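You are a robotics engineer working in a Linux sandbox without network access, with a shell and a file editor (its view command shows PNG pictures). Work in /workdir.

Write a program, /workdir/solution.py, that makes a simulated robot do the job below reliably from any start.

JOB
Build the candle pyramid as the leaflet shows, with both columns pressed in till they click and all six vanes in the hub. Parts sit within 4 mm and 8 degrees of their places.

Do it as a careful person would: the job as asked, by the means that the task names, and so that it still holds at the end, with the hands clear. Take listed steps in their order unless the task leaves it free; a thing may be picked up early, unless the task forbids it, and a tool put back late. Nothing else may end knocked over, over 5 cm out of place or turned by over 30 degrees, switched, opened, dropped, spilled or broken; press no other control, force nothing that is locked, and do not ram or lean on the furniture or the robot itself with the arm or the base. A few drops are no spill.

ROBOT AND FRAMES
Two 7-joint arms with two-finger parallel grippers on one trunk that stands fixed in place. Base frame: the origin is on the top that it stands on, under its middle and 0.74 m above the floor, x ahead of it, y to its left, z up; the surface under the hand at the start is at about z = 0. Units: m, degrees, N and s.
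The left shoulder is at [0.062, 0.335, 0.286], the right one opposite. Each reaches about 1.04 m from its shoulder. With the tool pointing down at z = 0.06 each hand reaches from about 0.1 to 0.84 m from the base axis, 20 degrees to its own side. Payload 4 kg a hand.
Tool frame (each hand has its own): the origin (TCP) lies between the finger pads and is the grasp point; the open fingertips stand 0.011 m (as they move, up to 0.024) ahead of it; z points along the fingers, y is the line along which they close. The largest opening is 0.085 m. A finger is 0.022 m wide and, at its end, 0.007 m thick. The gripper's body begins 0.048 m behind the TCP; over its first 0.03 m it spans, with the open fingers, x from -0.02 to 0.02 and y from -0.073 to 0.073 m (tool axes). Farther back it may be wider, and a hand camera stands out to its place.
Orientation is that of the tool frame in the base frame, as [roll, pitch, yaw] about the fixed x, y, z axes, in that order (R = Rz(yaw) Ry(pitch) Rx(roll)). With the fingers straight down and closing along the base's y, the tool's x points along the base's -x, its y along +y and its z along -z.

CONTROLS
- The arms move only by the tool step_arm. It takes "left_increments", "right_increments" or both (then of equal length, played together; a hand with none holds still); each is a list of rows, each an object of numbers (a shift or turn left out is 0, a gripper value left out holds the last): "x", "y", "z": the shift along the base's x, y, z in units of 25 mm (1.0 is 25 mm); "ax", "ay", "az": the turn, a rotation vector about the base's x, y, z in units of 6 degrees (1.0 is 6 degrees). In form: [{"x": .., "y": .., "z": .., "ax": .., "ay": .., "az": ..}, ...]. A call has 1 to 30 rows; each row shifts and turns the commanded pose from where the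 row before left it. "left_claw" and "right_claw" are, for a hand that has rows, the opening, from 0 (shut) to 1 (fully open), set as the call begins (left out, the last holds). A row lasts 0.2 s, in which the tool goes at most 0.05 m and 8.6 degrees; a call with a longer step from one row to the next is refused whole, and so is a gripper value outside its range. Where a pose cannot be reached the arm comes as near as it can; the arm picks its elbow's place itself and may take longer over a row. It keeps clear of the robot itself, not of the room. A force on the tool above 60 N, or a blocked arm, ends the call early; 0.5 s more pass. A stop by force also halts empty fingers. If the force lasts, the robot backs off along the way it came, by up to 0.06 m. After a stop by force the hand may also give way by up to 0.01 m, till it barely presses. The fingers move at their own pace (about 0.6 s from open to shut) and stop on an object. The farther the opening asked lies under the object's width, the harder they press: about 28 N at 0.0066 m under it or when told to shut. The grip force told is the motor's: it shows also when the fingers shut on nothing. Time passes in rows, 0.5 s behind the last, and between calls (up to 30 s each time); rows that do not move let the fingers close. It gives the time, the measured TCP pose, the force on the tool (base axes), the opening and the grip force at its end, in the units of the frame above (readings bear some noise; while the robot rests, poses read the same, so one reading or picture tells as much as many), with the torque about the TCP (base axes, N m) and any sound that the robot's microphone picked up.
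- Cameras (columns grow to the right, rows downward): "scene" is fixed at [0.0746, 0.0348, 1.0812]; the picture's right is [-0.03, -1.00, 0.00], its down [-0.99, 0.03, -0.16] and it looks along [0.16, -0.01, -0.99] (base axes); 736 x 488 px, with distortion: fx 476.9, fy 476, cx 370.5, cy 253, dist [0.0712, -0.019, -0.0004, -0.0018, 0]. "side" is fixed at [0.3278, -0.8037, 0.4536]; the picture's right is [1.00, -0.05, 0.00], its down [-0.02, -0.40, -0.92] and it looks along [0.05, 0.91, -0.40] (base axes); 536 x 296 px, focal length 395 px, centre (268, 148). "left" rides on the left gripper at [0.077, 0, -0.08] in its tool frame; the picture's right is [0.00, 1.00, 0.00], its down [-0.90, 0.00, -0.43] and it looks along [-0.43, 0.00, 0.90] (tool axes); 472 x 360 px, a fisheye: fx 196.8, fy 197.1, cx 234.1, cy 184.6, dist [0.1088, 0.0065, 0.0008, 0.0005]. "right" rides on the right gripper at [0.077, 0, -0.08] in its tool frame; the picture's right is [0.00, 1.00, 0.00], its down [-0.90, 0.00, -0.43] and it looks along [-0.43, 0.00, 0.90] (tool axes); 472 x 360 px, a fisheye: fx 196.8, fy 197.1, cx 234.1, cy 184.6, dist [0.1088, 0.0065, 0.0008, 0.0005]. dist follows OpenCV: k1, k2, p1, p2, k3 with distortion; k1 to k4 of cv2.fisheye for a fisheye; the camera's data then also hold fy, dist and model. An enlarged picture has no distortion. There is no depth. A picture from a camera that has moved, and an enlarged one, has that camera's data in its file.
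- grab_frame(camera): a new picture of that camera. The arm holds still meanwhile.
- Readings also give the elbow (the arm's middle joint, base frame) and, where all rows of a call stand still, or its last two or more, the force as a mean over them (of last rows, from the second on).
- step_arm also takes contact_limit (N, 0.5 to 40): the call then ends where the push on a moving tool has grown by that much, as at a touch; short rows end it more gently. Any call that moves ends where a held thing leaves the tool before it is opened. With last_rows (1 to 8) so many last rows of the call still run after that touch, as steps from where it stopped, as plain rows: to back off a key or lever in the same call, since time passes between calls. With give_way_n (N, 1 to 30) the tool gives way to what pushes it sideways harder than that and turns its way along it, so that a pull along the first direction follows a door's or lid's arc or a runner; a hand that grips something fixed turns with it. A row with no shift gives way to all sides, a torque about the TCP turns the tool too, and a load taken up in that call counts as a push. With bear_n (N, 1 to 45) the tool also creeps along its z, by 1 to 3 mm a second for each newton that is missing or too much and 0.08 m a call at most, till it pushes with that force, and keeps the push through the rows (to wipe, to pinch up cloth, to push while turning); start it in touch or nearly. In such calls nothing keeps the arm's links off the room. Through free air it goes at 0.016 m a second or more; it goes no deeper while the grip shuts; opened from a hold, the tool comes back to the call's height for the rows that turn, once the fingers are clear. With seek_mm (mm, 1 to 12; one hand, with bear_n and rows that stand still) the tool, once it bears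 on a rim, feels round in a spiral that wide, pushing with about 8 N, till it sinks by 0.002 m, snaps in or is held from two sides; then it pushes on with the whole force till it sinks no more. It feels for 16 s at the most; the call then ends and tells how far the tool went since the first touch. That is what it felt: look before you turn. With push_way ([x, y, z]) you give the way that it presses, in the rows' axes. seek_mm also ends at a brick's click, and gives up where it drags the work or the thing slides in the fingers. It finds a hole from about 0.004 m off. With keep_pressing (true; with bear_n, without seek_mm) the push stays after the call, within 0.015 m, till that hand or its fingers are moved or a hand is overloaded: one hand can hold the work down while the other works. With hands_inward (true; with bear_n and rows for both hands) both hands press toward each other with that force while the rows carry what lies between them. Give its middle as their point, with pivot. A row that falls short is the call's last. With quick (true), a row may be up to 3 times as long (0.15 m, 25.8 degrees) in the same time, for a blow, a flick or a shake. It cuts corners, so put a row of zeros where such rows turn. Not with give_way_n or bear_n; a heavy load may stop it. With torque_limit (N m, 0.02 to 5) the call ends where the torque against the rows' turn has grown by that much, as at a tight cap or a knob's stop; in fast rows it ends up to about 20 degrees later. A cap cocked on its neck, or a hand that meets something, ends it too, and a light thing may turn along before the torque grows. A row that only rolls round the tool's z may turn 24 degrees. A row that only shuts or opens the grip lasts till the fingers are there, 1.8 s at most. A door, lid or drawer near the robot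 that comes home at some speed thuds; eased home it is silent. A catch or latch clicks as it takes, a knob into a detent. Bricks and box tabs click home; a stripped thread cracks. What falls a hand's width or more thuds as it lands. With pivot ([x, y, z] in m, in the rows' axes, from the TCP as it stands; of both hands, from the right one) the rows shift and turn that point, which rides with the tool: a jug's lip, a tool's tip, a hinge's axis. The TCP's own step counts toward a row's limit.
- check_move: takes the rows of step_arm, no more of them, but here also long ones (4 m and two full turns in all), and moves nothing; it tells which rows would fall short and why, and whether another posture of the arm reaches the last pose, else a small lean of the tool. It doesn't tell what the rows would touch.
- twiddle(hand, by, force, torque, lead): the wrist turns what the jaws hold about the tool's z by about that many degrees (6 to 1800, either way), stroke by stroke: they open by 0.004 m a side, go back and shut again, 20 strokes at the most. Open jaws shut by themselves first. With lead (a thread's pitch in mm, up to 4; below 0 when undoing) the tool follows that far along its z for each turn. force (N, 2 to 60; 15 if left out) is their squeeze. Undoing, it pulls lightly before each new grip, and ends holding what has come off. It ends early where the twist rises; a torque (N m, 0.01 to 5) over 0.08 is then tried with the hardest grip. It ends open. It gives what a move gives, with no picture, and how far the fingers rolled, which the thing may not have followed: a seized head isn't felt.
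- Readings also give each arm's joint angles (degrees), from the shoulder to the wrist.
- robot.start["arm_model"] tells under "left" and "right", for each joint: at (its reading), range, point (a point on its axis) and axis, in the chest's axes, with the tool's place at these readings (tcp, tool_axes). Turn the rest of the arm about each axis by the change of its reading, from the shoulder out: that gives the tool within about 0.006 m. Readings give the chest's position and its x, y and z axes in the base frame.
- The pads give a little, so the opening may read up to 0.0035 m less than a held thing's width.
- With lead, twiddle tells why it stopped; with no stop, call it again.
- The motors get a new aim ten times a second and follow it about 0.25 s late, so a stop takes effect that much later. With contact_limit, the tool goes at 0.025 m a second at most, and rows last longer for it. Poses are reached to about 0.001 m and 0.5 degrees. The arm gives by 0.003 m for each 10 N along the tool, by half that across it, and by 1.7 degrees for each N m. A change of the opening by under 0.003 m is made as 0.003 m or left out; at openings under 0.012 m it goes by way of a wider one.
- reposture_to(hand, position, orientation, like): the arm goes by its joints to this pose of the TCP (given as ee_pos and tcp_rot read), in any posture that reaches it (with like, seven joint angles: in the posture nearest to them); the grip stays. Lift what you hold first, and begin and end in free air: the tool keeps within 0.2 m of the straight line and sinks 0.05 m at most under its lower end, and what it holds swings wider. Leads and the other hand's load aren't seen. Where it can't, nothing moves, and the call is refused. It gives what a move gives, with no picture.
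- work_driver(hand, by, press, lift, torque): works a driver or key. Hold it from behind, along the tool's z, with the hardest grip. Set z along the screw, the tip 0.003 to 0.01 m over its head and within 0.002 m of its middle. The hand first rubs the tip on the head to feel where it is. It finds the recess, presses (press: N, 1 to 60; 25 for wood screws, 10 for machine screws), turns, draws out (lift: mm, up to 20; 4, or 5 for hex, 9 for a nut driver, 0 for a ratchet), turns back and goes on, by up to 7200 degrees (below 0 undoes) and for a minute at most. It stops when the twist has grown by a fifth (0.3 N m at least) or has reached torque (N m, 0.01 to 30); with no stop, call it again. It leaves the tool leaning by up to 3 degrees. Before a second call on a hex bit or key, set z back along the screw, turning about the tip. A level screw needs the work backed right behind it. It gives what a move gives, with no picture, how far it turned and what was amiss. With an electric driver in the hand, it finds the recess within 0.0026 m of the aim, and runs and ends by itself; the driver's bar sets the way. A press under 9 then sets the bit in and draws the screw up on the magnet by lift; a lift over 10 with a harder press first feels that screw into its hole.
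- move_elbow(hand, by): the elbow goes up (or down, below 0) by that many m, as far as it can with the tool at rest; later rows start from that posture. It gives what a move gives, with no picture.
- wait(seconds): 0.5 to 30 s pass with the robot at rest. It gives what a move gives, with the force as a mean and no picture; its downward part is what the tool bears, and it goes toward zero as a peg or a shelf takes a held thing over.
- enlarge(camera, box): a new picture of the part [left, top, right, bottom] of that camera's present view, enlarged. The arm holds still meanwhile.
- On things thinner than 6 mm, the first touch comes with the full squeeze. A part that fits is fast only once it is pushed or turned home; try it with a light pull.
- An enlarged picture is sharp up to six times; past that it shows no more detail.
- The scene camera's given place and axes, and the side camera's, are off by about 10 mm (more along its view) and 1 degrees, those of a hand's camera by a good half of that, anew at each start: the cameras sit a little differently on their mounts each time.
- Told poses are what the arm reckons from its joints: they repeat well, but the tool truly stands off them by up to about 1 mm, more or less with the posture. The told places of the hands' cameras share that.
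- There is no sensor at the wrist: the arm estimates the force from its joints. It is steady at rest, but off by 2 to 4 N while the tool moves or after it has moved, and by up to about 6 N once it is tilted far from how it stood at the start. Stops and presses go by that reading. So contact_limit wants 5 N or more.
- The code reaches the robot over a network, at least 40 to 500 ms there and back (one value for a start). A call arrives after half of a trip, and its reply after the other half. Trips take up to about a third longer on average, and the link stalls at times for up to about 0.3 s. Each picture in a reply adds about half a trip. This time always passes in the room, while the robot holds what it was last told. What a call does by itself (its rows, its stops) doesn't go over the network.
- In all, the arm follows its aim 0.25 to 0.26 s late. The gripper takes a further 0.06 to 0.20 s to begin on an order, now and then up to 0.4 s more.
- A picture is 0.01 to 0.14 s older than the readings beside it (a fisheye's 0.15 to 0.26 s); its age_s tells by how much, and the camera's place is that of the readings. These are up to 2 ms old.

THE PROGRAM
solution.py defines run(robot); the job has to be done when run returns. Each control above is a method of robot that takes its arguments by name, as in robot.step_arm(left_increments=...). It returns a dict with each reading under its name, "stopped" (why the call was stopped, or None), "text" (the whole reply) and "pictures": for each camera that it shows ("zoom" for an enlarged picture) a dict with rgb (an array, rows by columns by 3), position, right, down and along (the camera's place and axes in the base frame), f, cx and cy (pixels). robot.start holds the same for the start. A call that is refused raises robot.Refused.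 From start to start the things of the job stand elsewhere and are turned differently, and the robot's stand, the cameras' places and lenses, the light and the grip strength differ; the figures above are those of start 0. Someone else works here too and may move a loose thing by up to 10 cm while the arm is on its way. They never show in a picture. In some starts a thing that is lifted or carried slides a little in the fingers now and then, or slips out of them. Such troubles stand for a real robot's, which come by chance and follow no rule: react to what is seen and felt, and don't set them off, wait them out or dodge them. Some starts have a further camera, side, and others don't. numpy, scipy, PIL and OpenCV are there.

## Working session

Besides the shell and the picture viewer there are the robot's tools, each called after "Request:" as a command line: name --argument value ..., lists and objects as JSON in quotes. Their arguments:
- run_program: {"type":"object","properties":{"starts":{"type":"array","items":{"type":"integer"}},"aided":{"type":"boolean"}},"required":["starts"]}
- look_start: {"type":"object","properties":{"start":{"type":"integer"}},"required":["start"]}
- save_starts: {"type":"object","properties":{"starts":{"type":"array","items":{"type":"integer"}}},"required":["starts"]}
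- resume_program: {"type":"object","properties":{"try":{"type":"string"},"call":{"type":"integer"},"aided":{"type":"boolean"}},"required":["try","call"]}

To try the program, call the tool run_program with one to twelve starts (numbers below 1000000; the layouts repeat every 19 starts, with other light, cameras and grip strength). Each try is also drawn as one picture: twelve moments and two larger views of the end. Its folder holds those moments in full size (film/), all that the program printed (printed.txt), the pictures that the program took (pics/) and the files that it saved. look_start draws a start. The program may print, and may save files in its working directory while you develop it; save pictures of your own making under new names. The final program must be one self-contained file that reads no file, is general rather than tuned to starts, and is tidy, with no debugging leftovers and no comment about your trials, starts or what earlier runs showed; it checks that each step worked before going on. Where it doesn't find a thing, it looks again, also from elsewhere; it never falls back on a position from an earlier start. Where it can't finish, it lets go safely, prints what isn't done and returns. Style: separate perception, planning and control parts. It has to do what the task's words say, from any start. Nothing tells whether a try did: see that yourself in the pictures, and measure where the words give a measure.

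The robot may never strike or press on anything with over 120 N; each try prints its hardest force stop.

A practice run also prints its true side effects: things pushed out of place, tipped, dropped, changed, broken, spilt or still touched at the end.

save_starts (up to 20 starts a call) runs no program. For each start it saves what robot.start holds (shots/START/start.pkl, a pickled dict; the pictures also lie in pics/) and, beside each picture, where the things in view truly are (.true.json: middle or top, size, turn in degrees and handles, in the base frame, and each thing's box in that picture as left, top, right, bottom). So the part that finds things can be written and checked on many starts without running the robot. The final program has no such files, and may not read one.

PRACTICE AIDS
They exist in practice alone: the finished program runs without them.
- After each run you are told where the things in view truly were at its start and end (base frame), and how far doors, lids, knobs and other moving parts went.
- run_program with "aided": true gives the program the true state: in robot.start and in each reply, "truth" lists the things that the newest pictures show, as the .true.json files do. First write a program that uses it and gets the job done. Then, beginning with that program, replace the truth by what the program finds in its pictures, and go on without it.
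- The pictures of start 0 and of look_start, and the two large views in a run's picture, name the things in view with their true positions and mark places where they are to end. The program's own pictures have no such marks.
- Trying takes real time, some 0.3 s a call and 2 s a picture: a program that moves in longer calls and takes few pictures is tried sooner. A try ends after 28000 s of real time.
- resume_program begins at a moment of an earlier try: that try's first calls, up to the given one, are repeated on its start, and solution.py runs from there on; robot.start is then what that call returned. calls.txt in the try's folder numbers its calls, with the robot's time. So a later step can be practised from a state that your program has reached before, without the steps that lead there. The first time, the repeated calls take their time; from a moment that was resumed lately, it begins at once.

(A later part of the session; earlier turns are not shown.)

```bash
cd /workdir && cat src/i_control.py src/j_mover.py src/k_scout.py
```

```text
# ======================================================================================================================
# Control 1: the robot's calls
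# ======================================================================================================================

class Setback(Exception):
    """A step didn't work out; it may be tried anew."""


class Rig:
    """The two arms and their cameras. An aim is the pose that an arm was last told to keep."""

    def __init__(self, robot):
        start = robot.start
        self.robot, self.readings = robot, dict(start)
        self.arms = {hand: Arm(start["arm_model"][hand], np.array(start["chest position"])) for hand in HANDS}
        self.lenses = {hand: inverse(MOUNT) for hand in HANDS}
        self.offsets = {hand: np.zeros(3) for hand in HANDS}
        self.aims = {hand: self.tool(hand) for hand in HANDS}
        self.clicks = 0

    def call(self, name, **arguments):
        try:
            reply = getattr(self.robot, name)(**arguments)
        except self.robot.Refused as refusal:
            raise Setback(f"{name} was refused: {refusal}") from refusal
        self.readings.update(reply)
        self.clicks += bool(re.search("heard:.*(snap|click)", reply["text"]))
        return reply

    def tool(self, hand):
        rot = Rotation.from_euler("xyz", self.readings[hand + "_tcp_rot"], degrees=True).as_matrix()
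        return pose(self.readings[hand + "_ee_pos"] + self.offsets[hand], rot)

    def joints(self, hand):
        return np.array(self.readings[hand + "_joint angles"], float)

    def opening(self, hand):
        return float(np.clip(self.readings[hand + "_opening"], 0, WIDEST))

    def force(self, hand):
        return np.array(self.readings[hand + "_wrist_force"])

    def camera(self, hand, tool=None):
        return (self.tool(hand) if tool is None else tool) @ inverse(self.lenses[hand])

    @staticmethod
    def _rows(start, end, step):
        """Rows for a straight move that begins and ends gently; step is the longest shift of a row."""
        shift, twist = end[:3, 3] - start[:3, 3], rotation_vector(end[:3, :3] @ start[:3, :3].T)
        length = max(norm(shift) / step, norm(twist) / min(8.0, 2 + 180 * step))
        if length < 1e-3:
            return []
        for count in itertools.count(1):
            shares = np.minimum(np.minimum(np.arange(count) + 1, count - np.arange(count)) / 2.5, 1)
            if shares.sum() >= length:
                whole = np.concatenate([shift / 0.025, twist / 6])
                return [dict(zip(("x", "y", "z", "ax", "ay", "az"), (share * whole).tolist()))
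                        for share in shares / shares.sum()]

    def _play(self, hand, stops, step, **options):
        poses = [self.aims[hand], *stops]
        rows = [row for a, b in zip(poses, poses[1:]) for row in self._rows(a, b, step)] + [{}]
        for first in range(0, len(rows), 30):
            stopped = self.call("step_arm", **{hand + "_increments": rows[first:first + 30]}, **options)["stopped"]
            if stopped:
                self.aims[hand] = self.tool(hand)
                return stopped
        self.aims[hand] = poses[-1]
        return None

    def _off(self, hand, goal, distance, angle):
        miss = difference(goal, self.tool(hand))
        return norm(miss[:3]) > distance or math.degrees(norm(miss[3:])) > angle

    def glide(self, hand, stops, step=0.04, opening=None, **options):
        """Moves in straight lines through some tool poses; gives the reason if the move was stopped.

        The arm scatters round its aim, so a single reading mends the aim only in part.
        """
        if opening is not None:
            options[hand + "_claw"] = float(np.clip(opening / WIDEST, 0, 1))
        stopped = self._play(hand, stops, step, **options)
        if stops:
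            share = 1.0 if self._off(hand, self.aims[hand], 1.5 * MM, 1.0) else 0.35
            self.aims[hand] = between(self.aims[hand], self.tool(hand), share)
        return stopped

    def settle(self, hand, goal, step=0.012, within=MM):
        """Goes to a pose nearby, again and again till it is hit well enough."""
        for _ in range(3):
            stopped = self.glide(hand, [goal], step)
            if stopped:
                raise Setback(f"the {hand} hand was stopped: {stopped}")
            if not self._off(hand, goal, within, 1.0):
                return
        if self._off(hand, goal, within + 0.002, 3.0):
            raise Setback(f"the {hand} hand fell short")

    def press(self, hand, goal):
        """Aims at a pose that the tool may not reach, which makes the arm push, and lets off where the tool got to."""
        self._play(hand, [goal], 0.0012)
        lag = (self.tool(hand)[2, 3] - self.aims[hand][2, 3]) * Z
        if lag[2] > 0.6 * MM:
            self._play(hand, [shifted(self.aims[hand], lag)], 0.003)

    def set_fingers(self, hand, opening):
        self.glide(hand, [], opening=opening)
        return self.opening(hand)

    def take_route(self, hand, steps, step=0.04):
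        """Follows the steps of a route and checks that the tool got there."""
        for straight, group in itertools.groupby(steps, lambda s: s.ndim == 2):
            for stops in [list(group)] if straight else group:
                goal = stops[-1] if straight else self.arms[hand].tool(stops)
                stopped = self.glide(hand, stops, step) if straight else self.call(
                    "reposture_to", hand=hand, position=goal[:3, 3].tolist(), like=stops.tolist(),
                    orientation=Rotation.from_matrix(goal[:3, :3]).as_euler("xyz", degrees=True).tolist())["stopped"]
                if not straight:
                    self.aims[hand] = self.tool(hand)
                if stopped or self._off(hand, goal, 0.006, 3.0):
                    raise Setback(f"the {hand} hand didn't arrive: {stopped or 'it fell short'}")

    def picture(self, hand, box, shift=0.25, twist=0.04):
        """An enlarged picture; its camera may be off by about that shift in mm and that twist."""
        data = self.call("enlarge", camera=hand, box=[int(round(side)) for side in box])["pictures"]["zoom"]
        chain = [Unknown(np.eye(4), shift, twist), self.lenses[hand], inverse(self.tool(hand))]
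        return Picture(data, chain, hand, self.cover(hand))

    def cover(self, hand):
        """The parts of the robot that may stand in the view of a hand's camera, as (shape, pose)."""
        other = other_hand(hand)
        return [(gripper_shape(self.opening(hand), False), self.tool(hand)), (MAST, np.eye(4)),
                (gripper_shape(self.opening(other)), self.tool(other)),
                *((BALL, pose(at)) for at in self.arms[other].balls(self.joints(other))),
                *((PILLAR, pose(arm.shoulder * [1, 1, 0])) for arm in self.arms.values())]

    def picture_of(self, hand, points, margin, **doubt):
        """An enlarged picture that shows some points with a margin round them."""
        seen = carry(inverse(self.camera(hand)), points)
        pixels = fisheye_pixels(seen)
        pad = margin * FISHEYE["focal"][0] / norm(seen).min()
        middle = np.clip((pixels.min(0) + pixels.max(0)) / 2, 60, FISHEYE["size"] - 50)
        half = np.clip((pixels.max(0) - pixels.min(0)) / 2 + pad, 36, 125)
        half = np.maximum(half, 0.75 * half.max())
        low, high = np.maximum(middle - half, [30, 0]), np.minimum(middle + half, FISHEYE["size"] - [30, 0])
        return self.picture(hand, [*low, *high], **doubt)


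class Mover:
    """Brings the hands to poses by planned routes, and points their cameras.

    A load is what a hand holds, as points in its tool's frame. A claim is the tool poses that it is about to go to.
    """

    def __init__(self, rig, room):
        self.rig, self.room = rig, room
        self.loads, self.claims = {hand: None for hand in HANDS}, {hand: [] for hand in HANDS}

    def body(self, hand):
        """An arm with its hand and load, where it is and where it is about to be, as clouds."""
        rig, arm, load, clouds = self.rig, self.rig.arms[hand], self.loads[hand], []
        for tool in [rig.tool(hand), *self.claims[hand]]:
            path = arm.follow(rig.joints(hand), line(rig.tool(hand), tool))
            clouds += [(arm.balls(rig.joints(hand) if path is None else path[-1]), Arm.GIRTHS + 0.02),
                       (carry(tool, gripper_shape(rig.opening(hand)).skin), 0.012),
                       *([] if load is None else [(carry(tool, load), 0.005)])]
        return clouds

    def space(self, hand, but=(), alone=False):
        """What a hand has to keep clear of, leaving out some things; alone leaves out the other arm."""
        clouds = self.room.clouds(*but) + [arm.foot for arm in self.rig.arms.values()]
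        clouds += [] if alone else self.body(other_hand(hand))
        return Space(self.rig.arms[hand], self.rig.joints(hand), clouds, self.room.limits())

    def planner(self, *but):
        return Planner({hand: self.space(hand, but, alone=True) for hand in HANDS})

    def _try_route(self, hand, stops, opening=0.0):
        space, alone, load = self.space(hand), self.space(hand, alone=True), self.loads[hand]
        span = max(self.rig.opening(hand), opening)
        if any(space.hand_gap(stop, span) < min(0.01, alone.hand_gap(stop, span)) for stop in stops):
            return False
        floor = 0.025 + max((t.corners[:, 2].max() for t in self.room.things if t.state == LOOSE), default=0)
        route = space.route(stops, span, load, floor)
        if route:
            self.rig.take_route(hand, route, 0.04 if load is None else 0.028)
        return bool(route)

    def go(self, hand, stops, opening=0.0):
        """Goes to the first stop, so that the others can be reached from there; whether there was a way.

        If there is none at first, the other arm makes way, and then this one starts anew from its own side.
        """
        return self._try_route(hand, stops, opening) or any(
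            self.park(arm) and self._try_route(hand, stops, opening) for arm in (other_hand(hand), hand))

    def park(self, hand):
        """Takes a hand up and out to its own side."""
        side = heading(self.rig.tool(hand)[:3, 0])
        across = (0.16, 0.24) if hand == "left" else (1.15, 1.05)
        space = self.space(hand)
        tools = [pose(self.room.spot(back, left, 0.36), hand_turn(way))
                 for left in across for back in (0.33, 0.42) for way in (side, 0, 180, 90, -90)]
        for tool in sorted(tools, key=lambda t: space.posture([t])[1] + 0.1 * abs(wrap(heading(t[:3, 0]) - side)))[:8]:
            if space.hand_gap(tool, WIDEST) > 0.025 and self._try_route(hand, [tool]):
                return True
        return False

    def within_reach(self, hand):
        """A quick test of whether a hand can stand at a tool pose."""
        space, opening = self.space(hand), self.rig.opening(hand)
        return lambda tool: space.arm.postures(tool) is not None and space.hand_gap(tool, opening) > 0.025

    def aim(self, hand, target, views):
        """Points a camera at a target from the best that can be reached of some (heading, elevation, distance, cost).

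        The other arm makes way if it must, unless it holds something.
        """
        for _ in range(2):
            space, fits, failed = self.space(hand), self.within_reach(hand), []
            for _, tool in cheapest_first(((cost, view_pose(target, *view)) for *view, cost in views),
                                          lambda t: 0.7 * space.posture([t])[1] if fits(t) else math.inf):
                if len(failed) < 7 and all(norm(tool[:3, 3] - place) > 0.07 for place in failed):
                    if self._try_route(hand, [tool]):
                        return True
                    failed.append(tool[:3, 3])
            if self.loads[other_hand(hand)] is not None or not self.park(other_hand(hand)):
                break
        return False


# ======================================================================================================================
# Control 2: taking pictures to keep track of the things
# ======================================================================================================================

BOARDS = ("base", "holder", "rack")
OVERVIEWS = (("left", 0.25, 90), ("right", 0.85, -90), ("left", 0.35, 0), ("right", 0.78, 0), ("left", 0.5, 170),
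             ("right", 0.65, -170))
PLAY = {"base": ((1.5, 1.5, 0.3), (0.1, 0.1, 1)), "turntable": (0.7, (2, 2, 8)), "column": (0.7, (0.6, 0.6, 0.1)),
        "hub": ((1.5, 1.5, 0.7), (2, 2, 8))}
SEEN = 0.38


def places_of(guides):
    """Unknown poses for some things of the pyramid, as doubtful as their play makes them."""
    return {guide: Unknown(guide.pose, *PLAY[guide.kind]) for guide in guides}


class Scout:
    """Finds the things, and measures them from close by."""

    def __init__(self, rig, room, mover):
        self.rig, self.room, self.mover, self.mats = rig, room, mover, {}

    def _overview(self, turned_by):
        """Pictures of the whole work top from both hands."""
        pictures = []
        for hand, from_left, side in OVERVIEWS:
            if self.mover.aim(hand, self.room.spot(0.42, from_left), views_about(side + turned_by, 74, 0.46)):
                pictures += [self.rig.picture(hand, [x, y, x + 150, y + 125]) for x in (90, 228) for y in (0, 110)]
        if {picture.hand for picture in pictures} != set(HANDS):
            raise Setback("the cameras found no view of the work top")
        return pictures

    def _views_of(self, place, radius, views):
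        """Pictures of what lies round a place, from some (hand, heading, elevation, distance)."""
        return [self.rig.picture_of(hand, place[None], radius) for hand, *view in views
                if self.mover.aim(hand, place, views_about(*view))]

    def _bounds(self):
        return self.room.spot(0.79, 1.25), self.room.spot(-0.03, -0.04)

    def first_survey(self, turned_by):
        """Finds the boards, calibrates the cameras on them, and then finds the parts, the walls and the clutter."""
        rig, room, pictures = self.rig, self.room, self._overview(turned_by)
        self.mats = {hand: mat_colour([p for p in pictures if p.hand == hand]) for hand in HANDS}
        volume = Volume(pictures, self.mats, *self._bounds(), top=0.025)
        guesses = {kind: proposals[0][1] for kind in BOARDS if (proposals := volume.propose(kind, 3))}
        close = "base" in guesses and self._views_of(guesses["base"][:3, 3], 0.15, [
            (hand, side + turned_by, 55, 0.44) for hand, side in (("right", -110), ("right", -10), ("left", 110), ("left", 10))])
        if not close:
            raise Setback("the base wasn't seen")
        pictures += close
        boards = [examine(kind, guess, close[-1:] if kind == "base" else pictures, self.mats, (), (14, 14, 0.2), (0.1, 0.1, 5))
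                  for kind, guess in guesses.items()]
        lenses, offsets, support = calibrate(pictures, boards)
        if support < 0.6:
            raise Setback("the cameras couldn't be calibrated")
        rig.lenses, rig.offsets = {hand: lens.value for hand, lens in lenses.items()}, offsets
        for board in boards:
            room.enter(board)
        volume = Volume(pictures, self.mats, *self._bounds())
        self._find_lost(volume, pictures)
        room.walls = walls_round(volume.mat())
        feet = [(MAST, np.eye(4)), *((PILLAR, pose(arm.shoulder * [1, 1, 0])) for arm in rig.arms.values())]
        room.clutter = volume.clutter(room.blockers() + feet, room.walls)

    def _find_lost(self, volume, pictures):
        room = self.room
        wanted = collections.Counter(thing.kind for thing in room.kit if thing.state == LOST)
        for found in find_parts(volume, pictures, self.mats, wanted, room.things):
            room.sweep(room.enter(found))

    def _update(self, pictures, low, high):
        """Checks the loose things in a box against some pictures, and looks there for the lost ones."""
        room = self.room
        for thing in (t for t in room.things if t.state == LOOSE):
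            if (low[:2] < thing.middle[:2]).all() and (thing.middle[:2] < high[:2]).all():
                seen = examine(thing.kind, thing.pose, pictures, self.mats, room.blockers(thing), (3, 3, 1), 2, spun=True)
                if seen.score > 0.5:
                    room.move(thing, seen.pose)
                elif seen.score > 0:
                    thing.state = LOST
        self._find_lost(Volume(pictures, self.mats, low, high), pictures)

    def survey(self, turned_by=0.0):
        self._update(self._overview(turned_by), *self._bounds())

    def search(self, place, turned_by=0.0):
        """Looks for lost things round a place on the top."""
        place = place * [1, 1, 0]
        hand = min(HANDS, key=lambda h: abs(norm(self.rig.arms[h].shoulder[:2] - place[:2]) - 0.35))
        pictures = self._views_of(place, 0.17, [(hand, side + turned_by, 66, 0.42) for side in (-120, 0, 120)])
        if len(pictures) > 1:
            self._update(pictures, place - 0.16, place + 0.16)

    def confirm(self, hand, part):
        """Measures a loose part anew from a hand that hovers over it; whether it was there."""
        shape, picture = part.shape, self.rig.picture_of(hand, part.corners, 0.012, shift=(0.2, 0.2, 5))
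        place = Unknown(part.pose @ pose(shape.middle), (2, 2, 0.7), (1.5, 1.5, 6))
        sighting = Sighting(picture, shape, [place, pose(-shape.middle)], self.room.blockers(part))
        part.score = fit([sighting], [place, picture.wobble], 0.01) * min(1.0, 0.5 + colour_support([sighting], self.mats))
        if part.score > 0.4:
            part.pose = place.value @ pose(-shape.middle)
        return part.score > 0.4

    def watch(self, hand, part, stage):
        """Puts the free hand's camera where it sees how a held part meets its seat; whether that could be done."""
        rig, watcher, mouths = self.rig, other_hand(hand), stage.mouths()
        shown = [(thing.shape, thing.pose) for thing in (part, *stage.guides)]
        blockers = self.room.blockers(*stage.guides) + rig.cover(watcher)[1:]
        first_eye, present = rig.camera(hand)[:3, 3], carry(inverse(rig.camera(watcher)), mouths.mean(0))
        views = watch_views(mouths, first_eye, shown, blockers, self.mover.within_reach(watcher))
        if views and norm(present) < 0.32 and angle_between(present, turn(X, 16) @ Z) < 14:
            if watch_cost(rig.camera(watcher)[:3, 3], first_eye, mouths, shown, blockers) < 25 + min(v[3] for v in views):
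                return True
        return self.mover.aim(watcher, mouths.mean(0), views)

    def measure(self, part, chain, mouths, places, hands, reach):
        """Fits a part and its seat's guides together to new pictures of some mouths; gives the support of each.

        The part is placed by a chain with one unknown, and each guide by its unknown among the places.
        The first hand is the one that works.
        """
        rig, room = self.rig, self.room
        points = np.vstack([mouths, carry(part.pose, MOUTHS.get(part.kind, np.zeros((1, 3))) * MM)])
        pictures = [rig.picture_of(hand, points, 0.03, shift=shift, twist=twist)
                    for hand, shift, twist in zip(hands, (0.3, 0.8), (0.05, 0.15))]
        own = [Sighting(picture, part.shape, chain, room.blockers(part)) for picture in pictures]
        guides = [Sighting(picture, guide.shape, [place], [*room.blockers(guide, part), (part.shape, part.pose)])
                  for picture in pictures for guide, place in places.items()]
        unknowns = [*(link for link in chain if isinstance(link, Unknown)), *places.values(), *(p.wobble for p in pictures)]
        fit(own + guides, unknowns, reach)
        for guide, place in places.items():
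            if support_of(guides) > SEEN:
                place.keep()
                room.move(guide, place.value)
            place.value = place.prior
        return support_of(own), support_of(guides)
```

```bash
cd /workdir && cat src/l_fitter.py src/m_job.py dev/devbase.py dev/trace.py dev/sim.py dev/build.py
```

```text
# ======================================================================================================================
# Control 3: taking a part and fitting it
# ======================================================================================================================

class Fitter:
    """One hand's work with one part, as a plan has it. The grip is the part's pose in the tool's frame."""

    GENTLE_PUSH, CLICK_PUSHES = 0.003, (0.008, 0.013, 0.018)

    def __init__(self, scout, plan):
        self.rig, self.room, self.mover, self.scout = scout.rig, scout.room, scout.mover, scout
        self.plan, self.hand, self.part, self.grip = plan, plan.hand, plan.part, plan.grip
        self.watchers, self.places, self.clicked = [plan.hand], {}, False

    @property
    def tool(self):
        return self.rig.tool(self.hand)

    @property
    def holds(self):
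        return -0.004 < self.rig.opening(self.hand) - self.plan.grasp.width < 0.003

    def _follow(self):
        """Keeps the part's pose with the hand, as long as it is in the fingers."""
        if not self.holds:
            raise Setback(f"the {self.part.kind} isn't in the fingers")
        self.room.move(self.part, self.tool @ self.grip)
        self.mover.loads[self.hand] = carry(self.grip, thinned(self.part.shape.skin, 0.003))

    def grasp(self, twist=0.0):
        """Hovers over the part, looks at it again and grasps it, in a posture that can twist it."""
        rig, hand, part, plan = self.rig, self.hand, self.part, self.plan
        path = pick_path(part, part.pose @ plan.tool)
        if not self.mover.go(hand, [path[0], *twist_path(part, plan.tool, twist)], plan.opening):
            raise Setback(f"the {hand} hand found no way to the {part.kind}")
        rig.set_fingers(hand, plan.opening)
        for _ in range(3):
            if not self.scout.confirm(hand, part):
                raise Setback(f"the {part.kind} isn't where it was")
            planned, path = path, pick_path(part, part.pose @ plan.tool)
            rig.settle(hand, path[0], within=2 * MM)
            if norm(planned[-1][:3, 3] - path[-1][:3, 3]) < 0.003:
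                break
        for limit in (9, 12):
            if not rig.glide(hand, [path[2]], 0.005, contact_limit=limit):
                break
        else:
            rig.glide(hand, [path[0]], 0.01)
            raise Setback(f"the fingers met something on their way to the {part.kind}")
        rig.settle(hand, path[3], 0.003, 0.8 * MM)
        rig.set_fingers(hand, 0)

    def twist(self, angle):
        """Turns a part that can spin in its seat."""
        rig, hand, part = self.rig, self.hand, self.part
        self.grasp(angle)
        if self.holds:
            rig.glide(hand, [part.pose @ spin(angle) @ inverse(part.pose) @ rig.aims[hand]], 0.012)
            self.room.move(part, part.pose @ spin(angle))
        self._draw_off()

    def pick(self):
        self.grasp()
        self.part.state = HELD
        self._follow()
        self.rig.glide(self.hand, [shifted(self.tool, 0.03 * Z)], 0.006)
        self._follow()

    def _measure(self, stage, reach):
        """Measures how the part lies in the fingers, and where its seat is; whether both were seen."""
        self._follow()
        pads = pose((fingertip(self.plan.grasp.width) - 0.006) * Z)
        slip = Unknown(pads, (2, 0.3, 2), (3 if self.part.kind in SPINS else 1, 5, 1.5))
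        chain = [self.tool, slip, inverse(pads) @ self.grip]
        own, guides = self.scout.measure(self.part, chain, stage.mouths(), self.places, self.watchers, reach)
        if own > SEEN:
            self.grip = slip.value @ inverse(pads) @ self.grip
        self._follow()
        return min(own, guides) > SEEN

    def _tool_at(self, stage, height):
        """The tool's pose when the part stands that high over its seat."""
        return stage.nearest(self.part.pose) @ pose(height * Z) @ inverse(self.grip)

    def _lookout(self, stage):
        return shifted(self._tool_at(stage, stage.depth + 0.07), stage.lookout)

    def _height(self, stage):
        """How high the held part stands over its seat."""
        self._follow()
        return carry(inverse(stage.pose), self.part.pose[:3, 3])[2]

    def bring(self, seats):
        """Takes the held part over the best of some seats, and gives that seat."""
        hand, planner = self.hand, self.mover.planner()
        landings = planner.ranked(hand, planner.landings(seats, self.grip, self.plan.grasp.release))
        for _, (seat, goal) in itertools.islice(landings, 0, 9, 2):
            path = seat_path(seat, goal, self.grip)
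            if self.mover.go(hand, [shifted(path[0], seat.lookout), path[0], path[-1]]):
                self.watchers, self.places = [hand], places_of(seat.guides)
                self._measure(seat.stages[0], 0.012)
                return seat
        raise Setback(f"the {self.part.kind} can't be brought to its place as it is held")

    def _line_up(self, stage):
        """Brings the part just over the mouth of its seat, by what both cameras see."""
        rig, hand = self.rig, self.hand
        rig.settle(hand, self._tool_at(stage, stage.depth + 0.012), within=2 * MM)
        self._follow()
        self.mover.claims[hand] = [self._tool_at(stage, 0), self._lookout(stage)]
        self.watchers = [hand, other_hand(hand)][:1 + self.scout.watch(hand, self.part, stage)]
        self.mover.claims[hand] = []
        for look, reach in enumerate((0.006, 0.002, 0.002, 0.002)):
            if not self._measure(stage, reach):
                raise Setback(f"the {self.part.kind} and its seat weren't seen well")
            goal = self._tool_at(stage, stage.depth + 0.003)
            miss = goal[:3, 3] - rig.aims[hand][:3, 3]
            rig.settle(hand, goal, 0.004, 1.5 * MM)
            if look and norm(miss[:2]) < 0.9 * MM:
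                break

    def _enter(self, stage):
        """Dips the part into the mouth of its seat; where it lands on the rim, looks anew and then tries beside it."""
        rig, hand = self.rig, self.hand
        for aside in (np.zeros(3), np.zeros(3), *ring(1.2 * MM, 5)[[0, 2, 4, 1, 3]]):
            self._line_up(stage)
            over, under = (shifted(self._tool_at(stage, stage.depth + height), aside) for height in (0.002, -0.003))
            rig.glide(hand, [over], 0.002)
            rig.press(hand, under)
            if self._height(stage) < stage.depth - 1.5 * MM:
                return
            rig.glide(hand, [shifted(over, 0.01 * Z)], 0.004)
            self.places = places_of(stage.guides)
            if not stage.firm:
                rig.settle(hand, self._lookout(stage), within=2 * MM)
                self._measure(stage, 0.008)
        raise Setback(f"the {self.part.kind} didn't go in")

    def _sink(self, stage, push):
        """Aims straight down, past the seat by some push; how far the part has stayed over it."""
        self.rig.press(self.hand, shifted(self.rig.aims[self.hand], -(self._height(stage) + push) * stage.pose[:3, 2]))
        return self._height(stage)

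    def insert(self, seat):
        """Puts the part in, a little at a time so that it can't be forced, and presses it home."""
        clicks = self.rig.clicks
        for stage in seat.stages:
            self._enter(stage)
            while (height := self._height(stage)) > 0.002:
                if self._sink(stage, min(0.0, 0.004 - height)) > height - 0.8 * MM:
                    break
        self._sink(seat, self.GENTLE_PUSH - max(0.0, self._height(seat) - 0.002))
        for push in self.CLICK_PUSHES if self.plan.grasp is PIN_GRASP and self._height(seat) < 0.004 else ():
            if self.rig.clicks == clicks:
                self._sink(seat, push - self._height(seat))
        self.clicked = self.rig.clicks > clicks

    def set_down(self, spot):
        """Lowers the part onto the mat."""
        goal = spot.nearest(self.part.pose) @ inverse(self.grip)
        self.rig.settle(self.hand, shifted(goal, 0.012 * Z), within=2 * MM)
        self.rig.glide(self.hand, [goal], 0.002, contact_limit=8)

    def _draw_off(self):
        """Opens the fingers and draws them up till they are clear of the part."""
        rig, hand = self.rig, self.hand
        rig.set_fingers(hand, max(self.plan.grasp.release, rig.opening(hand) + 0.004))
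        tips = carry(self.tool, gripper_shape(rig.opening(hand)).corners)[:, 2].min()
        rig.glide(hand, [shifted(self.tool, max(0.01, self.part.corners[:, 2].max() + 0.02 - tips) * Z)], 0.008)

    def let_go(self):
        self.mover.loads[self.hand], self.part.state = None, LOOSE if self.holds else LOST
        self._draw_off()

    def check(self, seat):
        """Looks whether the part sits in its seat, and books it there if it does."""
        part = self.part
        part.pose = seat.nearest(part.pose) if self.clicked else part.pose
        place = Unknown(part.pose, 1.5, (3, 3, 4))
        own, _ = self.scout.measure(part, [place], seat.mouths(), places_of(seat.guides), self.watchers, 0.003)
        part.pose, part.state = place.value, LOOSE if own > 0.4 else LOST
        off = difference(seat.nearest(part.pose), part.pose)
        if part.state == LOST or norm(off[:3]) > 0.03 or math.degrees(norm(off[3:])) > 6:
            raise Setback(f"the {part.kind} doesn't sit in its seat")
        if part.kind == "column" and not self.clicked:
            raise Setback("the column hasn't clicked")
        part.state, part.carrier, seat.part = FITTED, seat.carrier, part


# ======================================================================================================================
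# The job
# ======================================================================================================================

class Job:
    """Goes through the leaflet's steps."""

    def __init__(self, robot):
        self.rig = Rig(robot)
        self.room = Room(find_walls(robot.start["pictures"]["scene"]))
        self.mover = Mover(self.rig, self.room)
        self.scout = Scout(self.rig, self.room, self.mover)
        self.steps = leaflet_steps(self.room)

    def choose(self, seats, ways=(Planner.transfer, Planner.shift)):
        """A plan for one of the parts that belong in some seats: to fit it, or else to put it down better."""
        parts = sorted((part for part in self.room.all(*seats[0].kinds) if part.state == LOOSE), key=lambda p: -lean(p.pose))
        plans = (way(self.mover.planner(part), part, seats) for way in ways for part in parts)
        return next(filter(None, plans), None)

    def present(self, seats):
        """Turns the turntable till one of some seats on it stands well clear of both columns; gives that seat."""
        turntable, options = seats[0].carrier, []
        home, columns = turntable.pose, heading(turntable.carrier.pose[:3, 0])
        for side in (columns + 90, columns - 90):
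            angle, seat = min(((wrap(side - heading(s.pose[:3, 3] - home[:3, 3])), s) for s in seats), key=lambda e: abs(e[0]))
            angle *= abs(angle) > 12
            self.room.move(turntable, home @ spin(angle))
            plan = self.choose([seat], [Planner.transfer])
            self.room.move(turntable, home)
            options.append(((plan.cost if plan else 1000) + 25 * bool(angle) + 0.1 * abs(angle), angle, seat))
        _, angle, seat = min(options, key=lambda option: option[0])
        plan = angle and self.mover.planner(turntable).twist(turntable, SHAFT_GRASP, angle)
        if plan:
            Fitter(self.scout, plan).twist(angle)
        return seat

    def fit_one(self, seats):
        if "tree" in seats[0].kinds:
            seats = [self.present(seats)]
        plan = self.choose(seats)
        if plan is None:
            raise Setback(f"no {' or '.join(seats[0].kinds)} can be taken")
        fitter = Fitter(self.scout, plan)
        fitter.pick()
        if isinstance(plan.seat, Spot):
            fitter.set_down(fitter.bring([plan.seat]))
            fitter.let_go()
        else:
            seat = fitter.bring(seats)
            fitter.insert(seat)
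            fitter.let_go()
            fitter.check(seat)

    def build(self):
        for seats in self.steps:
            while open_seats := [seat for seat in seats if seat.part is None]:
                self.fit_one(open_seats)


def run(robot):
    job = Job(robot)
    job.scout.first_survey(0)
    job.build()
import pickle, time, json, traceback
np.set_printoptions(precision=3,suppress=True,linewidth=220)
LOG=[]; CALLS=[0]
_call=Rig.call
def call(self,name,**a):
    CALLS[0]+=1
    r=_call(self,name,**a)
    ex=[l for l in r['text'].split('\n') if l and not l.startswith(('left_','right_','t:','chest','left joints','right joints','stops so far'))]
    if name!='enlarge' and (ex or r['stopped']): print('  >> call',CALLS[0],name,'t=%.0f'%self.readings['t'],r['stopped'],ex)
    if name=='enlarge':
        p=dict(r['pictures']['zoom']); p['rgb']=cv2.imencode('.png',p['rgb'])[1]
        p.update(hand=a['camera'],box=a['box'],T={h:self.tool(h) for h in HANDS},q={h:self.joints(h) for h in HANDS},opening={h:self.opening(h) for h in HANDS},t=self.readings['t'],call=CALLS[0],lens=self.lenses[a['camera']],offsets=dict(self.offsets),tag=TAG[0])
        LOG.append(p)
    return r
Rig.call=call
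TAG=['']
def dd(a,b): return (difference(a,b)*[1e3,1e3,1e3,57.3,57.3,57.3]).round(2)
_out=[None]
def print(*a,**k):
    if _out[0] is None: _out[0]=open('dev.txt','w')
    _out[0].write(' '.join(str(x) for x in a)+'\n'); _out[0].flush()
import copy, os
def mm(v): return (np.asarray(v)*1e3).round(1)
def wrapm(cls,name,after=None,before=None):
    f=getattr(cls,name)
    def g(self,*a,**k):
        c=before(self,*a,**k) if before else None
        r=f(self,*a,**k)
        if after: after(self,r,c,*a,**k)
        return r
    setattr(cls,name,g)
VERB=[2]
def T(rig): return 't%.0f c%d'%(rig.readings['t'],CALLS[0])
CPU=[0]
def a_plan(s,r,c,scout,p):
    print('\nPLAN',T(s.rig),p.part.kind,mm(p.part.middle),'lean %.0f'%lean(p.part.pose),p.hand,type(p.seat).__name__,'cost %.0f/%.0f'%(p.grasp.cost,p.cost),'tilt %.0f side %.0f'%(180-lean(p.part.pose@p.tool),heading((p.part.pose@p.tool)[:3,0])),'cpu %.0f'%time.process_time())
wrapm(Fitter,'__init__',a_plan)
wrapm(Scout,'confirm',lambda s,r,c,h,p:print(' confirm %.2f'%p.score,mm(p.middle-c[0]),'%.1f'%np.degrees(norm(difference(c[1],p.pose)[3:])),'pic',len(LOG)-1),lambda s,h,p:(TAG.__setitem__(0,'confirm'),p.middle,p.pose)[1:])
def a_meas(s,r,c,part,chain,mouths,places,hands,reach):
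    P=through(chain); stage=STAGE[0]
    print(' meas',''.join(h[0] for h in hands),'sup %.2f %.2f'%r,'part',dd(c[0],P).round(1),'guide',dd(c[1],stage.pose).round(1),'off',mm(P[:3,3]-stage.pose[:3,3]),'%.1f'%np.degrees(norm(difference(stage.nearest(P),P)[3:])),'pic',len(LOG)-len(hands))
    for p in LOG[-len(hands):]: p['shown']=[(part.kind,P)]+[(g.kind,g.pose) for g in stage.guides]; p['others']=[(t.kind,t.pose) for t in s.room.things if t is not part and t not in stage.guides]; p['before']=c[0]
wrapm(Scout,'measure',a_meas,lambda s,part,chain,*a:(TAG.__setitem__(0,'meas'),through(chain),STAGE[0].pose)[1:])
STAGE=[None]
for n in('_measure','check'): wrapm(Fitter,n,None,lambda s,st,*a:STAGE.__setitem__(0,st))
def a_watch(s,r,c,hand,part,stage):
    d=s.rig.camera(other_hand(hand))[:3,3]-stage.mouths().mean(0); print(' watch',r,T(s.rig),'side %.0f (own %.0f) elev %.0f dist %.2f cpu %.1f'%(heading(d),heading(s.rig.tool(hand)[:3,0]),90-angle_between(d,Z),norm(d),time.process_time()-c))
wrapm(Scout,'watch',a_watch,lambda s,*a:time.process_time())
wrapm(Fitter,'pick',lambda s,r,c:print(' picked',T(s.rig),'opening',mm(s.rig.opening(s.hand))))
def a_press(s,r,c,hand,goal): print('  press',T(s),'asked',mm(goal[2,3]-c[2,3]),'got',mm(s.tool(hand)[:3,3]-c[:3,3]),'F',s.force(hand))
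wrapm(Rig,'press',a_press,lambda s,hand,goal:s.tool(hand))
wrapm(Fitter,'_enter',lambda s,r,c,st:print(' entered',T(s.rig),'off',mm(s.part.pose[:3,3]-st.pose[:3,3])))
wrapm(Fitter,'insert',lambda s,r,c,st:print(' inserted',T(s.rig),'clicked',s.clicked,'off',mm(s.part.pose[:3,3]-st.pose[:3,3]),'F',s.rig.force(s.hand)))
wrapm(Mover,'park',lambda s,r,c,h:print(' park',h,r,T(s.rig)))
def a_glide(s,r,c,hand,stops,step=.04,*a,**k):
    if VERB[0]>2 and stops and step<.02: print('    glide',mm(stops[-1][:3,3]-c[:3,3]),'miss',mm(s.tool(hand)[:3,3]-stops[-1][:3,3]),'%.2f'%np.degrees(norm(difference(stops[-1],s.tool(hand))[3:])),'F',s.force(hand))
wrapm(Rig,'glide',a_glide,lambda s,hand,*a,**k:s.tool(hand))
def a_survey(s,r,c,*a):
    print('SURVEY',T(s.rig),'lost',[t.kind for t in s.room.kit if t.state==LOST],' '.join('%s%.0f'%(t.kind[:2],100*t.score) for t in s.room.things),'cpu %.0f'%time.process_time())
for n in('first_survey','survey','search'): wrapm(Scout,n,a_survey,lambda s,*a:TAG.__setitem__(0,'survey'))
def state(job):
    """the world model, for resuming"""
    pack=lambda t:None if t is None else job.room.kit.index(t)
    return dict(kit=[(t.pose,t.score,t.state,pack(t.carrier)) for t in job.room.kit],walls=job.room.walls,clutter=job.room.clutter,lenses=job.rig.lenses,offsets=job.rig.offsets,mats=job.scout.mats,seats=[[pack(s.part) for s in g] for g in job.steps],readings={k:v for k,v in job.rig.readings.items() if k!='pictures'},call=CALLS[0])
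def restore(job,S):
    kit=job.room.kit
    for t,(p,sc,st,c) in zip(kit,S['kit']): t.pose,t.score,t.state,t.carrier=p,sc,st,None if c is None else kit[c]
    job.room.walls,job.room.clutter,job.rig.lenses,job.rig.offsets,job.scout.mats=S['walls'],S['clutter'],S['lenses'],S['offsets'],S['mats']
    for g,ps in zip(job.steps,S['seats']):
        for s,p in zip(g,ps): s.part=None if p is None else kit[p]
    CALLS[0]=S['call']; job.rig.aims={h:job.rig.tool(h) for h in HANDS}
def b_fit(s,*a):
    os.makedirs('st',exist_ok=True); S=state(s); S['clutter']=S['clutter'].astype(np.float32); pickle.dump(S,open('st/%d.pkl'%CALLS[0],'wb')); flush()
def flush():
    os.makedirs('lg',exist_ok=True)
    for i,p in enumerate(LOG):
        if p is not None: pickle.dump(p,open('lg/%d.pkl'%i,'wb')); LOG[i]=None
wrapm(Job,'fit_one',None,b_fit)
RESUME=None
if os.path.exists('/workdir/dev/resume.txt'): RESUME=open('/workdir/dev/resume.txt').read().split()
_run=run
def run(robot):
    t0=time.time()
    try:
        if RESUME:
            S=pickle.load(open(f'/workdir/runs/{RESUME[0]}/st/{RESUME[1]}.pkl','rb')); robot.start={**S['readings'],**robot.start}
            globals()['find_walls']=lambda d:S['walls']; robot.start['pictures']={'scene':None}
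            Scout.first_survey=lambda s,*a:None
            _init=Job.__init__
            def init(s,r): _init(s,r); restore(s,S)
            Job.__init__=init
        _run(robot)
    except Exception: print(traceback.format_exc())
    flush(); print('END real %.0f cpu %.0f calls %d'%(time.time()-t0,time.process_time(),CALLS[0]))
"""offline kinematic stand-in: python3 sim.py RUN CALL  (perception is taken as perfect)"""
import os,sys; os.environ['OPENBLAS_NUM_THREADS']='1'
import pickle,glob,time,traceback
src=''.join(open(f).read() for f in sorted(glob.glob('/workdir/src/*.py')))
open('/tmp/simsrc.py','w').write(src); exec(compile(src,'/tmp/simsrc.py','exec'))
np.set_printoptions(precision=3,suppress=True,linewidth=220)
LOG=[None]*4; CALLS=[0]; TAG=['']
def dd(a,b): return (difference(a,b)*[1e3,1e3,1e3,57.3,57.3,57.3]).round(2)
WIDTH={}
class Fake:
    class Refused(Exception): pass
    def __init__(s,S):
        s.start=dict(S['readings']); s.start['pictures']={'scene':None}
        s.r={k:v for k,v in s.start.items() if k not in('pictures','arm_model')}; s.r['text']=''; s.r['stopped']=None
        s.arm={h:Arm(s.start['arm_model'][h],np.array(s.start['chest position'])) for h in HANDS}
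    def set(s,h,q,T):
        s.r[h+'_joint angles']=q; s.r[h+'_ee_pos']=T[:3,3]; s.r[h+'_tcp_rot']=Rotation.from_matrix(T[:3,:3]).as_euler('xyz',degrees=True)
    def step_arm(s,**a):
        CALLS[0]+=1; s.r['text']=''
        for h in HANDS:
            if h+'_increments' in a:
                T=pose(s.r[h+'_ee_pos'],Rotation.from_euler('xyz',s.r[h+'_tcp_rot'],degrees=True).as_matrix()); Ts=[]
                for r in a[h+'_increments']:
                    N=pose(T[:3,3]+.025*np.array([r.get(k,0) for k in 'xyz']),Rotation.from_rotvec([6*r.get(k,0) for k in('ax','ay','az')],degrees=True).as_matrix()@T[:3,:3]); Ts+=line(T,N); T=N; s.r['t']+=.2
                q=s.arm[h].follow(np.array(s.r[h+'_joint angles']),Ts)
                if q is None: print('  !! cannot follow',h,np.round(s.r[h+'_joint angles'])); s.r['t']+=.7; return dict(s.r,stopped='blocked')
                s.set(h,q[-1],T)
                if h+'_claw' in a: s.r[h+'_opening']=a[h+'_claw']*.085 or WIDTH[h]
        s.r['t']+=.7; return dict(s.r)
    def reposture_to(s,hand,position,orientation,like):
        CALLS[0]+=1; s.r['t']+=1+np.abs(np.array(like)-s.r[hand+'_joint angles']).max()/20; s.set(hand,np.array(like),s.arm[hand].tool(np.array(like))); return dict(s.r)
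Scout.confirm=lambda s,h,p:True
Scout.measure=lambda s,*a:(1.,1.)
for n in('first_survey','survey','search','inspect'): setattr(Scout,n,lambda s,*a:None)
def sink(s,stage,push):
    s.rig.press(s.hand,shifted(s.rig.aims[s.hand],-(s._height(stage)+min(push,0))*stage.pose[:3,2])); s.rig.clicks+=push>.004; return s._height(stage)
Fitter._sink=sink
_fi=Fitter.__init__
def fi(s,scout,plan): _fi(s,scout,plan); WIDTH[plan.hand]=plan.grasp.width
Fitter.__init__=fi
t=open('/workdir/dev/trace.py').read()
t=t[:t.index('def b_fit')]
t='\n'.join(l for l in t.split('\n') if not l.startswith(("wrapm(Scout,'confirm'","wrapm(Scout,'measure'","wrapm(Rig,'press'","wrapm(Fitter,'_enter'","wrapm(Fitter,'insert'","wrapm(Fitter,'pick'","for n in('first_s")))
exec(t)
def make(run,call=None):
    fs=sorted(glob.glob(f'/workdir/runs/{run}*/st/*.pkl'),key=lambda f:int(os.path.basename(f)[:-4]))
    S=pickle.load(open(fs[0] if call is None else [f for f in fs if f.endswith(f'/{call}.pkl')][0],'rb'))
    globals()['find_walls']=lambda d:S['walls']
    job=Job(Fake(S)); restore(job,S); job.rig.aims={h:job.rig.tool(h) for h in HANDS}; return job
if __name__=='__main__':
    job=make(*sys.argv[1:]); job.build(); print('END t %.0f cpu %.0f'%(job.rig.readings['t'],time.process_time()))
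import sys,glob
src=''.join(open(f).read() for f in sorted(glob.glob('/workdir/src/*.py')))
for f in sys.argv[1:]: src+='\n\n'+open('/workdir/dev/'+f).read()
compile(src,'s','exec'); open('/workdir/solution.py','w').write(src); print(len(src.split('\n')),'lines')
```

```bash
cd /workdir && ls; ls runs view shots | head -120; cat runs/014_start0/dev.txt | head -120
```

```text
dev
pics
runs
shots
solution.py
src
start0
view
runs:
002_start1
003_start0
004_start0
005_start0
006_start0
007_start0
008_start0
008_start1
008_start2
008_start3
009_start10
009_start11
009_start16
009_start18
009_start2
009_start5
009_start6
009_start8
010_start2
011_start10
011_start11
011_start16
011_start18
011_start5
011_start6
011_start8
012_start0
013_start0
014_start0

shots:
0
1
10
11
12
13
14
15
16
17
18
2
3
4
5
6
7
8
9

view:
a.png
b.png
m1.png
m2.png
m3.png

PLAN t771 c479 bar [484.2   8.1   5. ] lean 0 left BarSeat cost 0/68 tilt 0 side -94 cpu 1
 park right True t776 c480
 confirm 1.00 [-0.7  0.1  0. ] 0.1 pic 0
 picked t793 c488 opening 24.0
 meas l sup 0.44 0.95 part [-0.4  0.1  0.2 -0.4  0.2 -0.1] guide [ 0.2 -0.5  0.1  0.   0.  -0.3] off [33.3  2.3 82.7] 0.3 pic 1
 watch True t808 c494 side -61 (own -89) elev 15 dist 0.28 cpu 1.4
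 meas lr sup 0.75 0.89 part [-0.2  0.2  0.4  1.2 -0.3  0. ] guide [-0.1 -0.1 -0.5  0.   0.   0. ] off [ 0.1 -0.3 25. ] 1.1 pic 2
 meas lr sup 0.74 0.81 part [ 0.1  0.   0.1  0.2 -0.  -0. ] guide [ 0.  -0.1  0.   0.   0.   0.1] off [ 0.5 -0.3 15.2] 0.5 pic 4
  press t816 c502 asked -4.5 got [ 0.  -0.2 -4.6] F [-0.9  2.4  0.7]
 entered t816 c502 off [0.1 0.2 8.9]
  press t818 c503 asked -3.9 got [ 0.1 -0.1 -3.7] F [-1.2  2.5  0. ]
  press t821 c505 asked -4.2 got [ 0.1 -0.2 -3.4] F [-1.4  2.6  0.4]
 watch True t826 c507 side -61 (own -89) elev 15 dist 0.28 cpu 2.8
 meas lr sup 0.80 0.77 part [ 0.3  0.1 -0.7  0.  -0.   0. ] guide [-1.7 -0.8  0.9  0.   0.  -0.8] off [ 0.8 -1.1 30.8] 0.7 pic 6
 meas lr sup 0.73 0.76 part [-0.  -0.2  0.   0.   0.1  0. ] guide [0.1 0.1 0.  0.  0.  0.1] off [-0.1 -0.2 23.2] 0.1 pic 8
  press t835 c516 asked -4.8 got [-0.3 -0.6 -1.2] F [-1.4  1.3  1. ]
 watch True t842 c519 side -61 (own -90) elev 15 dist 0.28 cpu 2.9
 meas lr sup 0.79 0.81 part [-0.1  0.1  0.1  0.1  0.5  0. ] guide [-0.4 -0.2  0.3  0.   0.   0. ] off [ 0.2 -0.3 31.7] 0.6 pic 10
 meas lr sup 0.82 0.81 part [-0.2  0.1  0.1 -0.  -0.  -0. ] guide [-0.  -0.1  0.   0.   0.   0.1] off [ 0.5  0.3 23.8] 0.0 pic 12
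  press t851 c528 asked -4.5 got [-0.3 -0.6 -1. ] F [-0.6  1.   1.7]
 watch True t858 c531 side -61 (own -90) elev 15 dist 0.28 cpu 3.0
 meas lr sup 0.83 0.82 part [ 0.2 -0.   0.1 -0.1  0.2  0. ] guide [-0.  -0.   0.   0.   0.   0.1] off [-0.2  0.2 32. ] 0.3 pic 14
 meas lr sup 0.83 0.84 part [-0. -0.  0. -0.  0. -0.] guide [ 0.  -0.   0.   0.   0.   0.1] off [-0.  -0.3 23.4] 0.3 pic 16
  press t867 c540 asked -4.6 got [ 0.4 -0.5 -1.2] F [-1.8  1.9  1.1]
 watch True t874 c543 side -61 (own -90) elev 15 dist 0.28 cpu 3.1
 meas lr sup 0.81 0.79 part [-0.   0.1  0.1  0.3 -0.4  0. ] guide [0.  0.2 0.1 0.  0.  0.1] off [ 0.1  0.  32.4] 0.6 pic 18
 meas lr sup 0.81 0.81 part [ 0.  -0.  -0.1 -0.2 -0.   0. ] guide [0.1 0.  0.  0.  0.  0.1] off [-0.1  0.4 23.1] 0.3 pic 20
  press t883 c552 asked -5.1 got [ 0.2  0.  -1.4] F [-1.1  1.8  0.5]
 watch True t891 c555 side -60 (own -89) elev 15 dist 0.28 cpu 3.4
 meas lr sup 0.81 0.82 part [ 0.2 -0.  -0.  -0.   0.   0. ] guide [0.2 0.2 0.  0.  0.  0.2] off [ 0.1 -0.1 31.5] 0.1 pic 22
 meas lr sup 0.78 0.84 part [ 0.1 -0.   0.  -0.   0.  -0. ] guide [-0.   0.1  0.1  0.   0.   0.1] off [-0.8 -0.2 22.9] 0.2 pic 24
  press t898 c563 asked -5.3 got [ 0.1 -0.2 -5. ] F [-0.6  0.3 -0.4]
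 entered t898 c563 off [ 0.5 -1.2 17.3]
  press t900 c564 asked -4.3 got [ 0.3  0.  -4. ] F [-0.9  0.8  0. ]
  press t902 c565 asked -4.3 got [-0.2  0.1 -4.6] F [-1.6  0.7  0. ]
  press t904 c566 asked -3.7 got [-0.3  0.3 -3.4] F [-1.6  0.4 -0.3]
  press t906 c567 asked -4.3 got [ 0.1 -0.3 -4.4] F [-1.7  0.8  0.1]
  press t909 c569 asked -3.8 got [0.1 0.2 0. ] F [-1.7  0.3 -0.2]
 inserted t909 c569 clicked False off [ 0.5 -1.   0.9] F [-1.7  0.3 -0.2]
 meas lr sup 0.83 0.84 part [-0.5  0.  -0.2  1.3 -0.2 -0.3] guide [ 0.  -0.3  0.2  0.   0.  -0.1] off [ 0.8 -1.4  0.4] 1.4 pic 26

PLAN t912 c573 knob [ 158.9 -200.5    8.4] lean 0 left Seat cost 32/104 tilt 30 side -113 cpu 32
 confirm 0.99 [-0.5  0.2  0. ] 0.3 pic 28
 picked t937 c581 opening 17.5
 meas l sup 0.92 0.00 part [-0.1  0.4  0.5  0.3  0.1  0.4] guide [0. 0. 0. 0. 0. 0.] off [-0.3  0.2 80.4] 0.1 pic 29
 watch True t948 c585 side -61 (own -118) elev 15 dist 0.23 cpu 1.1
 meas lr sup 0.95 0.80 part [-0.1  0.1  0.8  0.6  0.   0.3] guide [-0.  -0.4 -0.2  0.1 -0.  -0. ] off [ 0.1  0.3 22.8] 0.6 pic 30
 meas lr sup 0.98 0.86 part [-0.   0.  -0.1 -0.   0.1  0.3] guide [-0.   0.1  0.   0.  -0.  -0. ] off [-0.  -0.3 12.2] 0.3 pic 32
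  press t957 c594 asked -5.3 got [ 0.2 -0.1 -4. ] F [-2.1  1.5  0.1]
 entered t957 c594 off [-0.   0.2  8.3]
  press t960 c596 asked -4.0 got [ 0.1 -0.1 -1.9] F [-1.8  1.4 -0.4]
  press t963 c598 asked -4.0 got [-0.1 -0.1 -1.1] F [-1.   1.5 -0.4]
  press t966 c600 asked -4.0 got [-0.1  0.  -1. ] F [-0.5  1.8  2.4]
  press t970 c602 asked -4.0 got [0. 0. 0.] F [-1.   1.7  2.8]
  press t973 c604 asked -5.0 got [ 0.2  0.  -0.3] F [-1.6  1.8  2.6]
 inserted t973 c604 clicked False off [ 0.1 -0.   4. ] F [-1.6  1.8  2.6]
 meas lr sup 0.98 0.69 part [ 0.3  0.2 -0.7  0.3  0.1 -0. ] guide [ 0.2  0.9  0.6 -0.3  0.1  0. ] off [ 0.4 -0.7  2.8] 0.6 pic 34

PLAN t977 c608 knob [ 100.9 -243.9    8.4] lean 0 left Seat cost 32/127 tilt 30 side -115 cpu 38
 park right True t987 c609
 park left True t991 c610
 confirm 0.98 [-0.5  0.5  0. ] 0.3 pic 36
 picked t1006 c618 opening 18.7
 park right True t1008 c619
 park left False t1008 c619
 park right True t1011 c620
 park left False t1011 c620
 park right True t1014 c621
 park left False t1014 c621
 park right True t1016 c622
 park left False t1016 c622
 park right True t1019 c623
 park left False t1019 c623
Traceback (most recent call last):
  File "solution.py", line 2444, in run
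    _run(robot)
    ~~~~^^^^^^^
  File "solution.py", line 2348, in run
    job.build()
    ~~~~~~~~~^^
  File "solution.py", line 2342, in build
    self.fit_one(open_seats)
    ~~~~~~~~~~~~^^^^^^^^^^^^
  File "solution.py", line 2380, in g
    r=f(self,*a,**k)
  File "solution.py", line 2334, in fit_one
    seat = fitter.bring(seats)
  File "solution.py", line 2198, in bring
    raise Setback(f"the {self.part.kind} can't be brought to its place as it is held")
<run_path>.Setback: the knob can't be brought to its place as it is held

END real 365 cpu 49 calls 623
```

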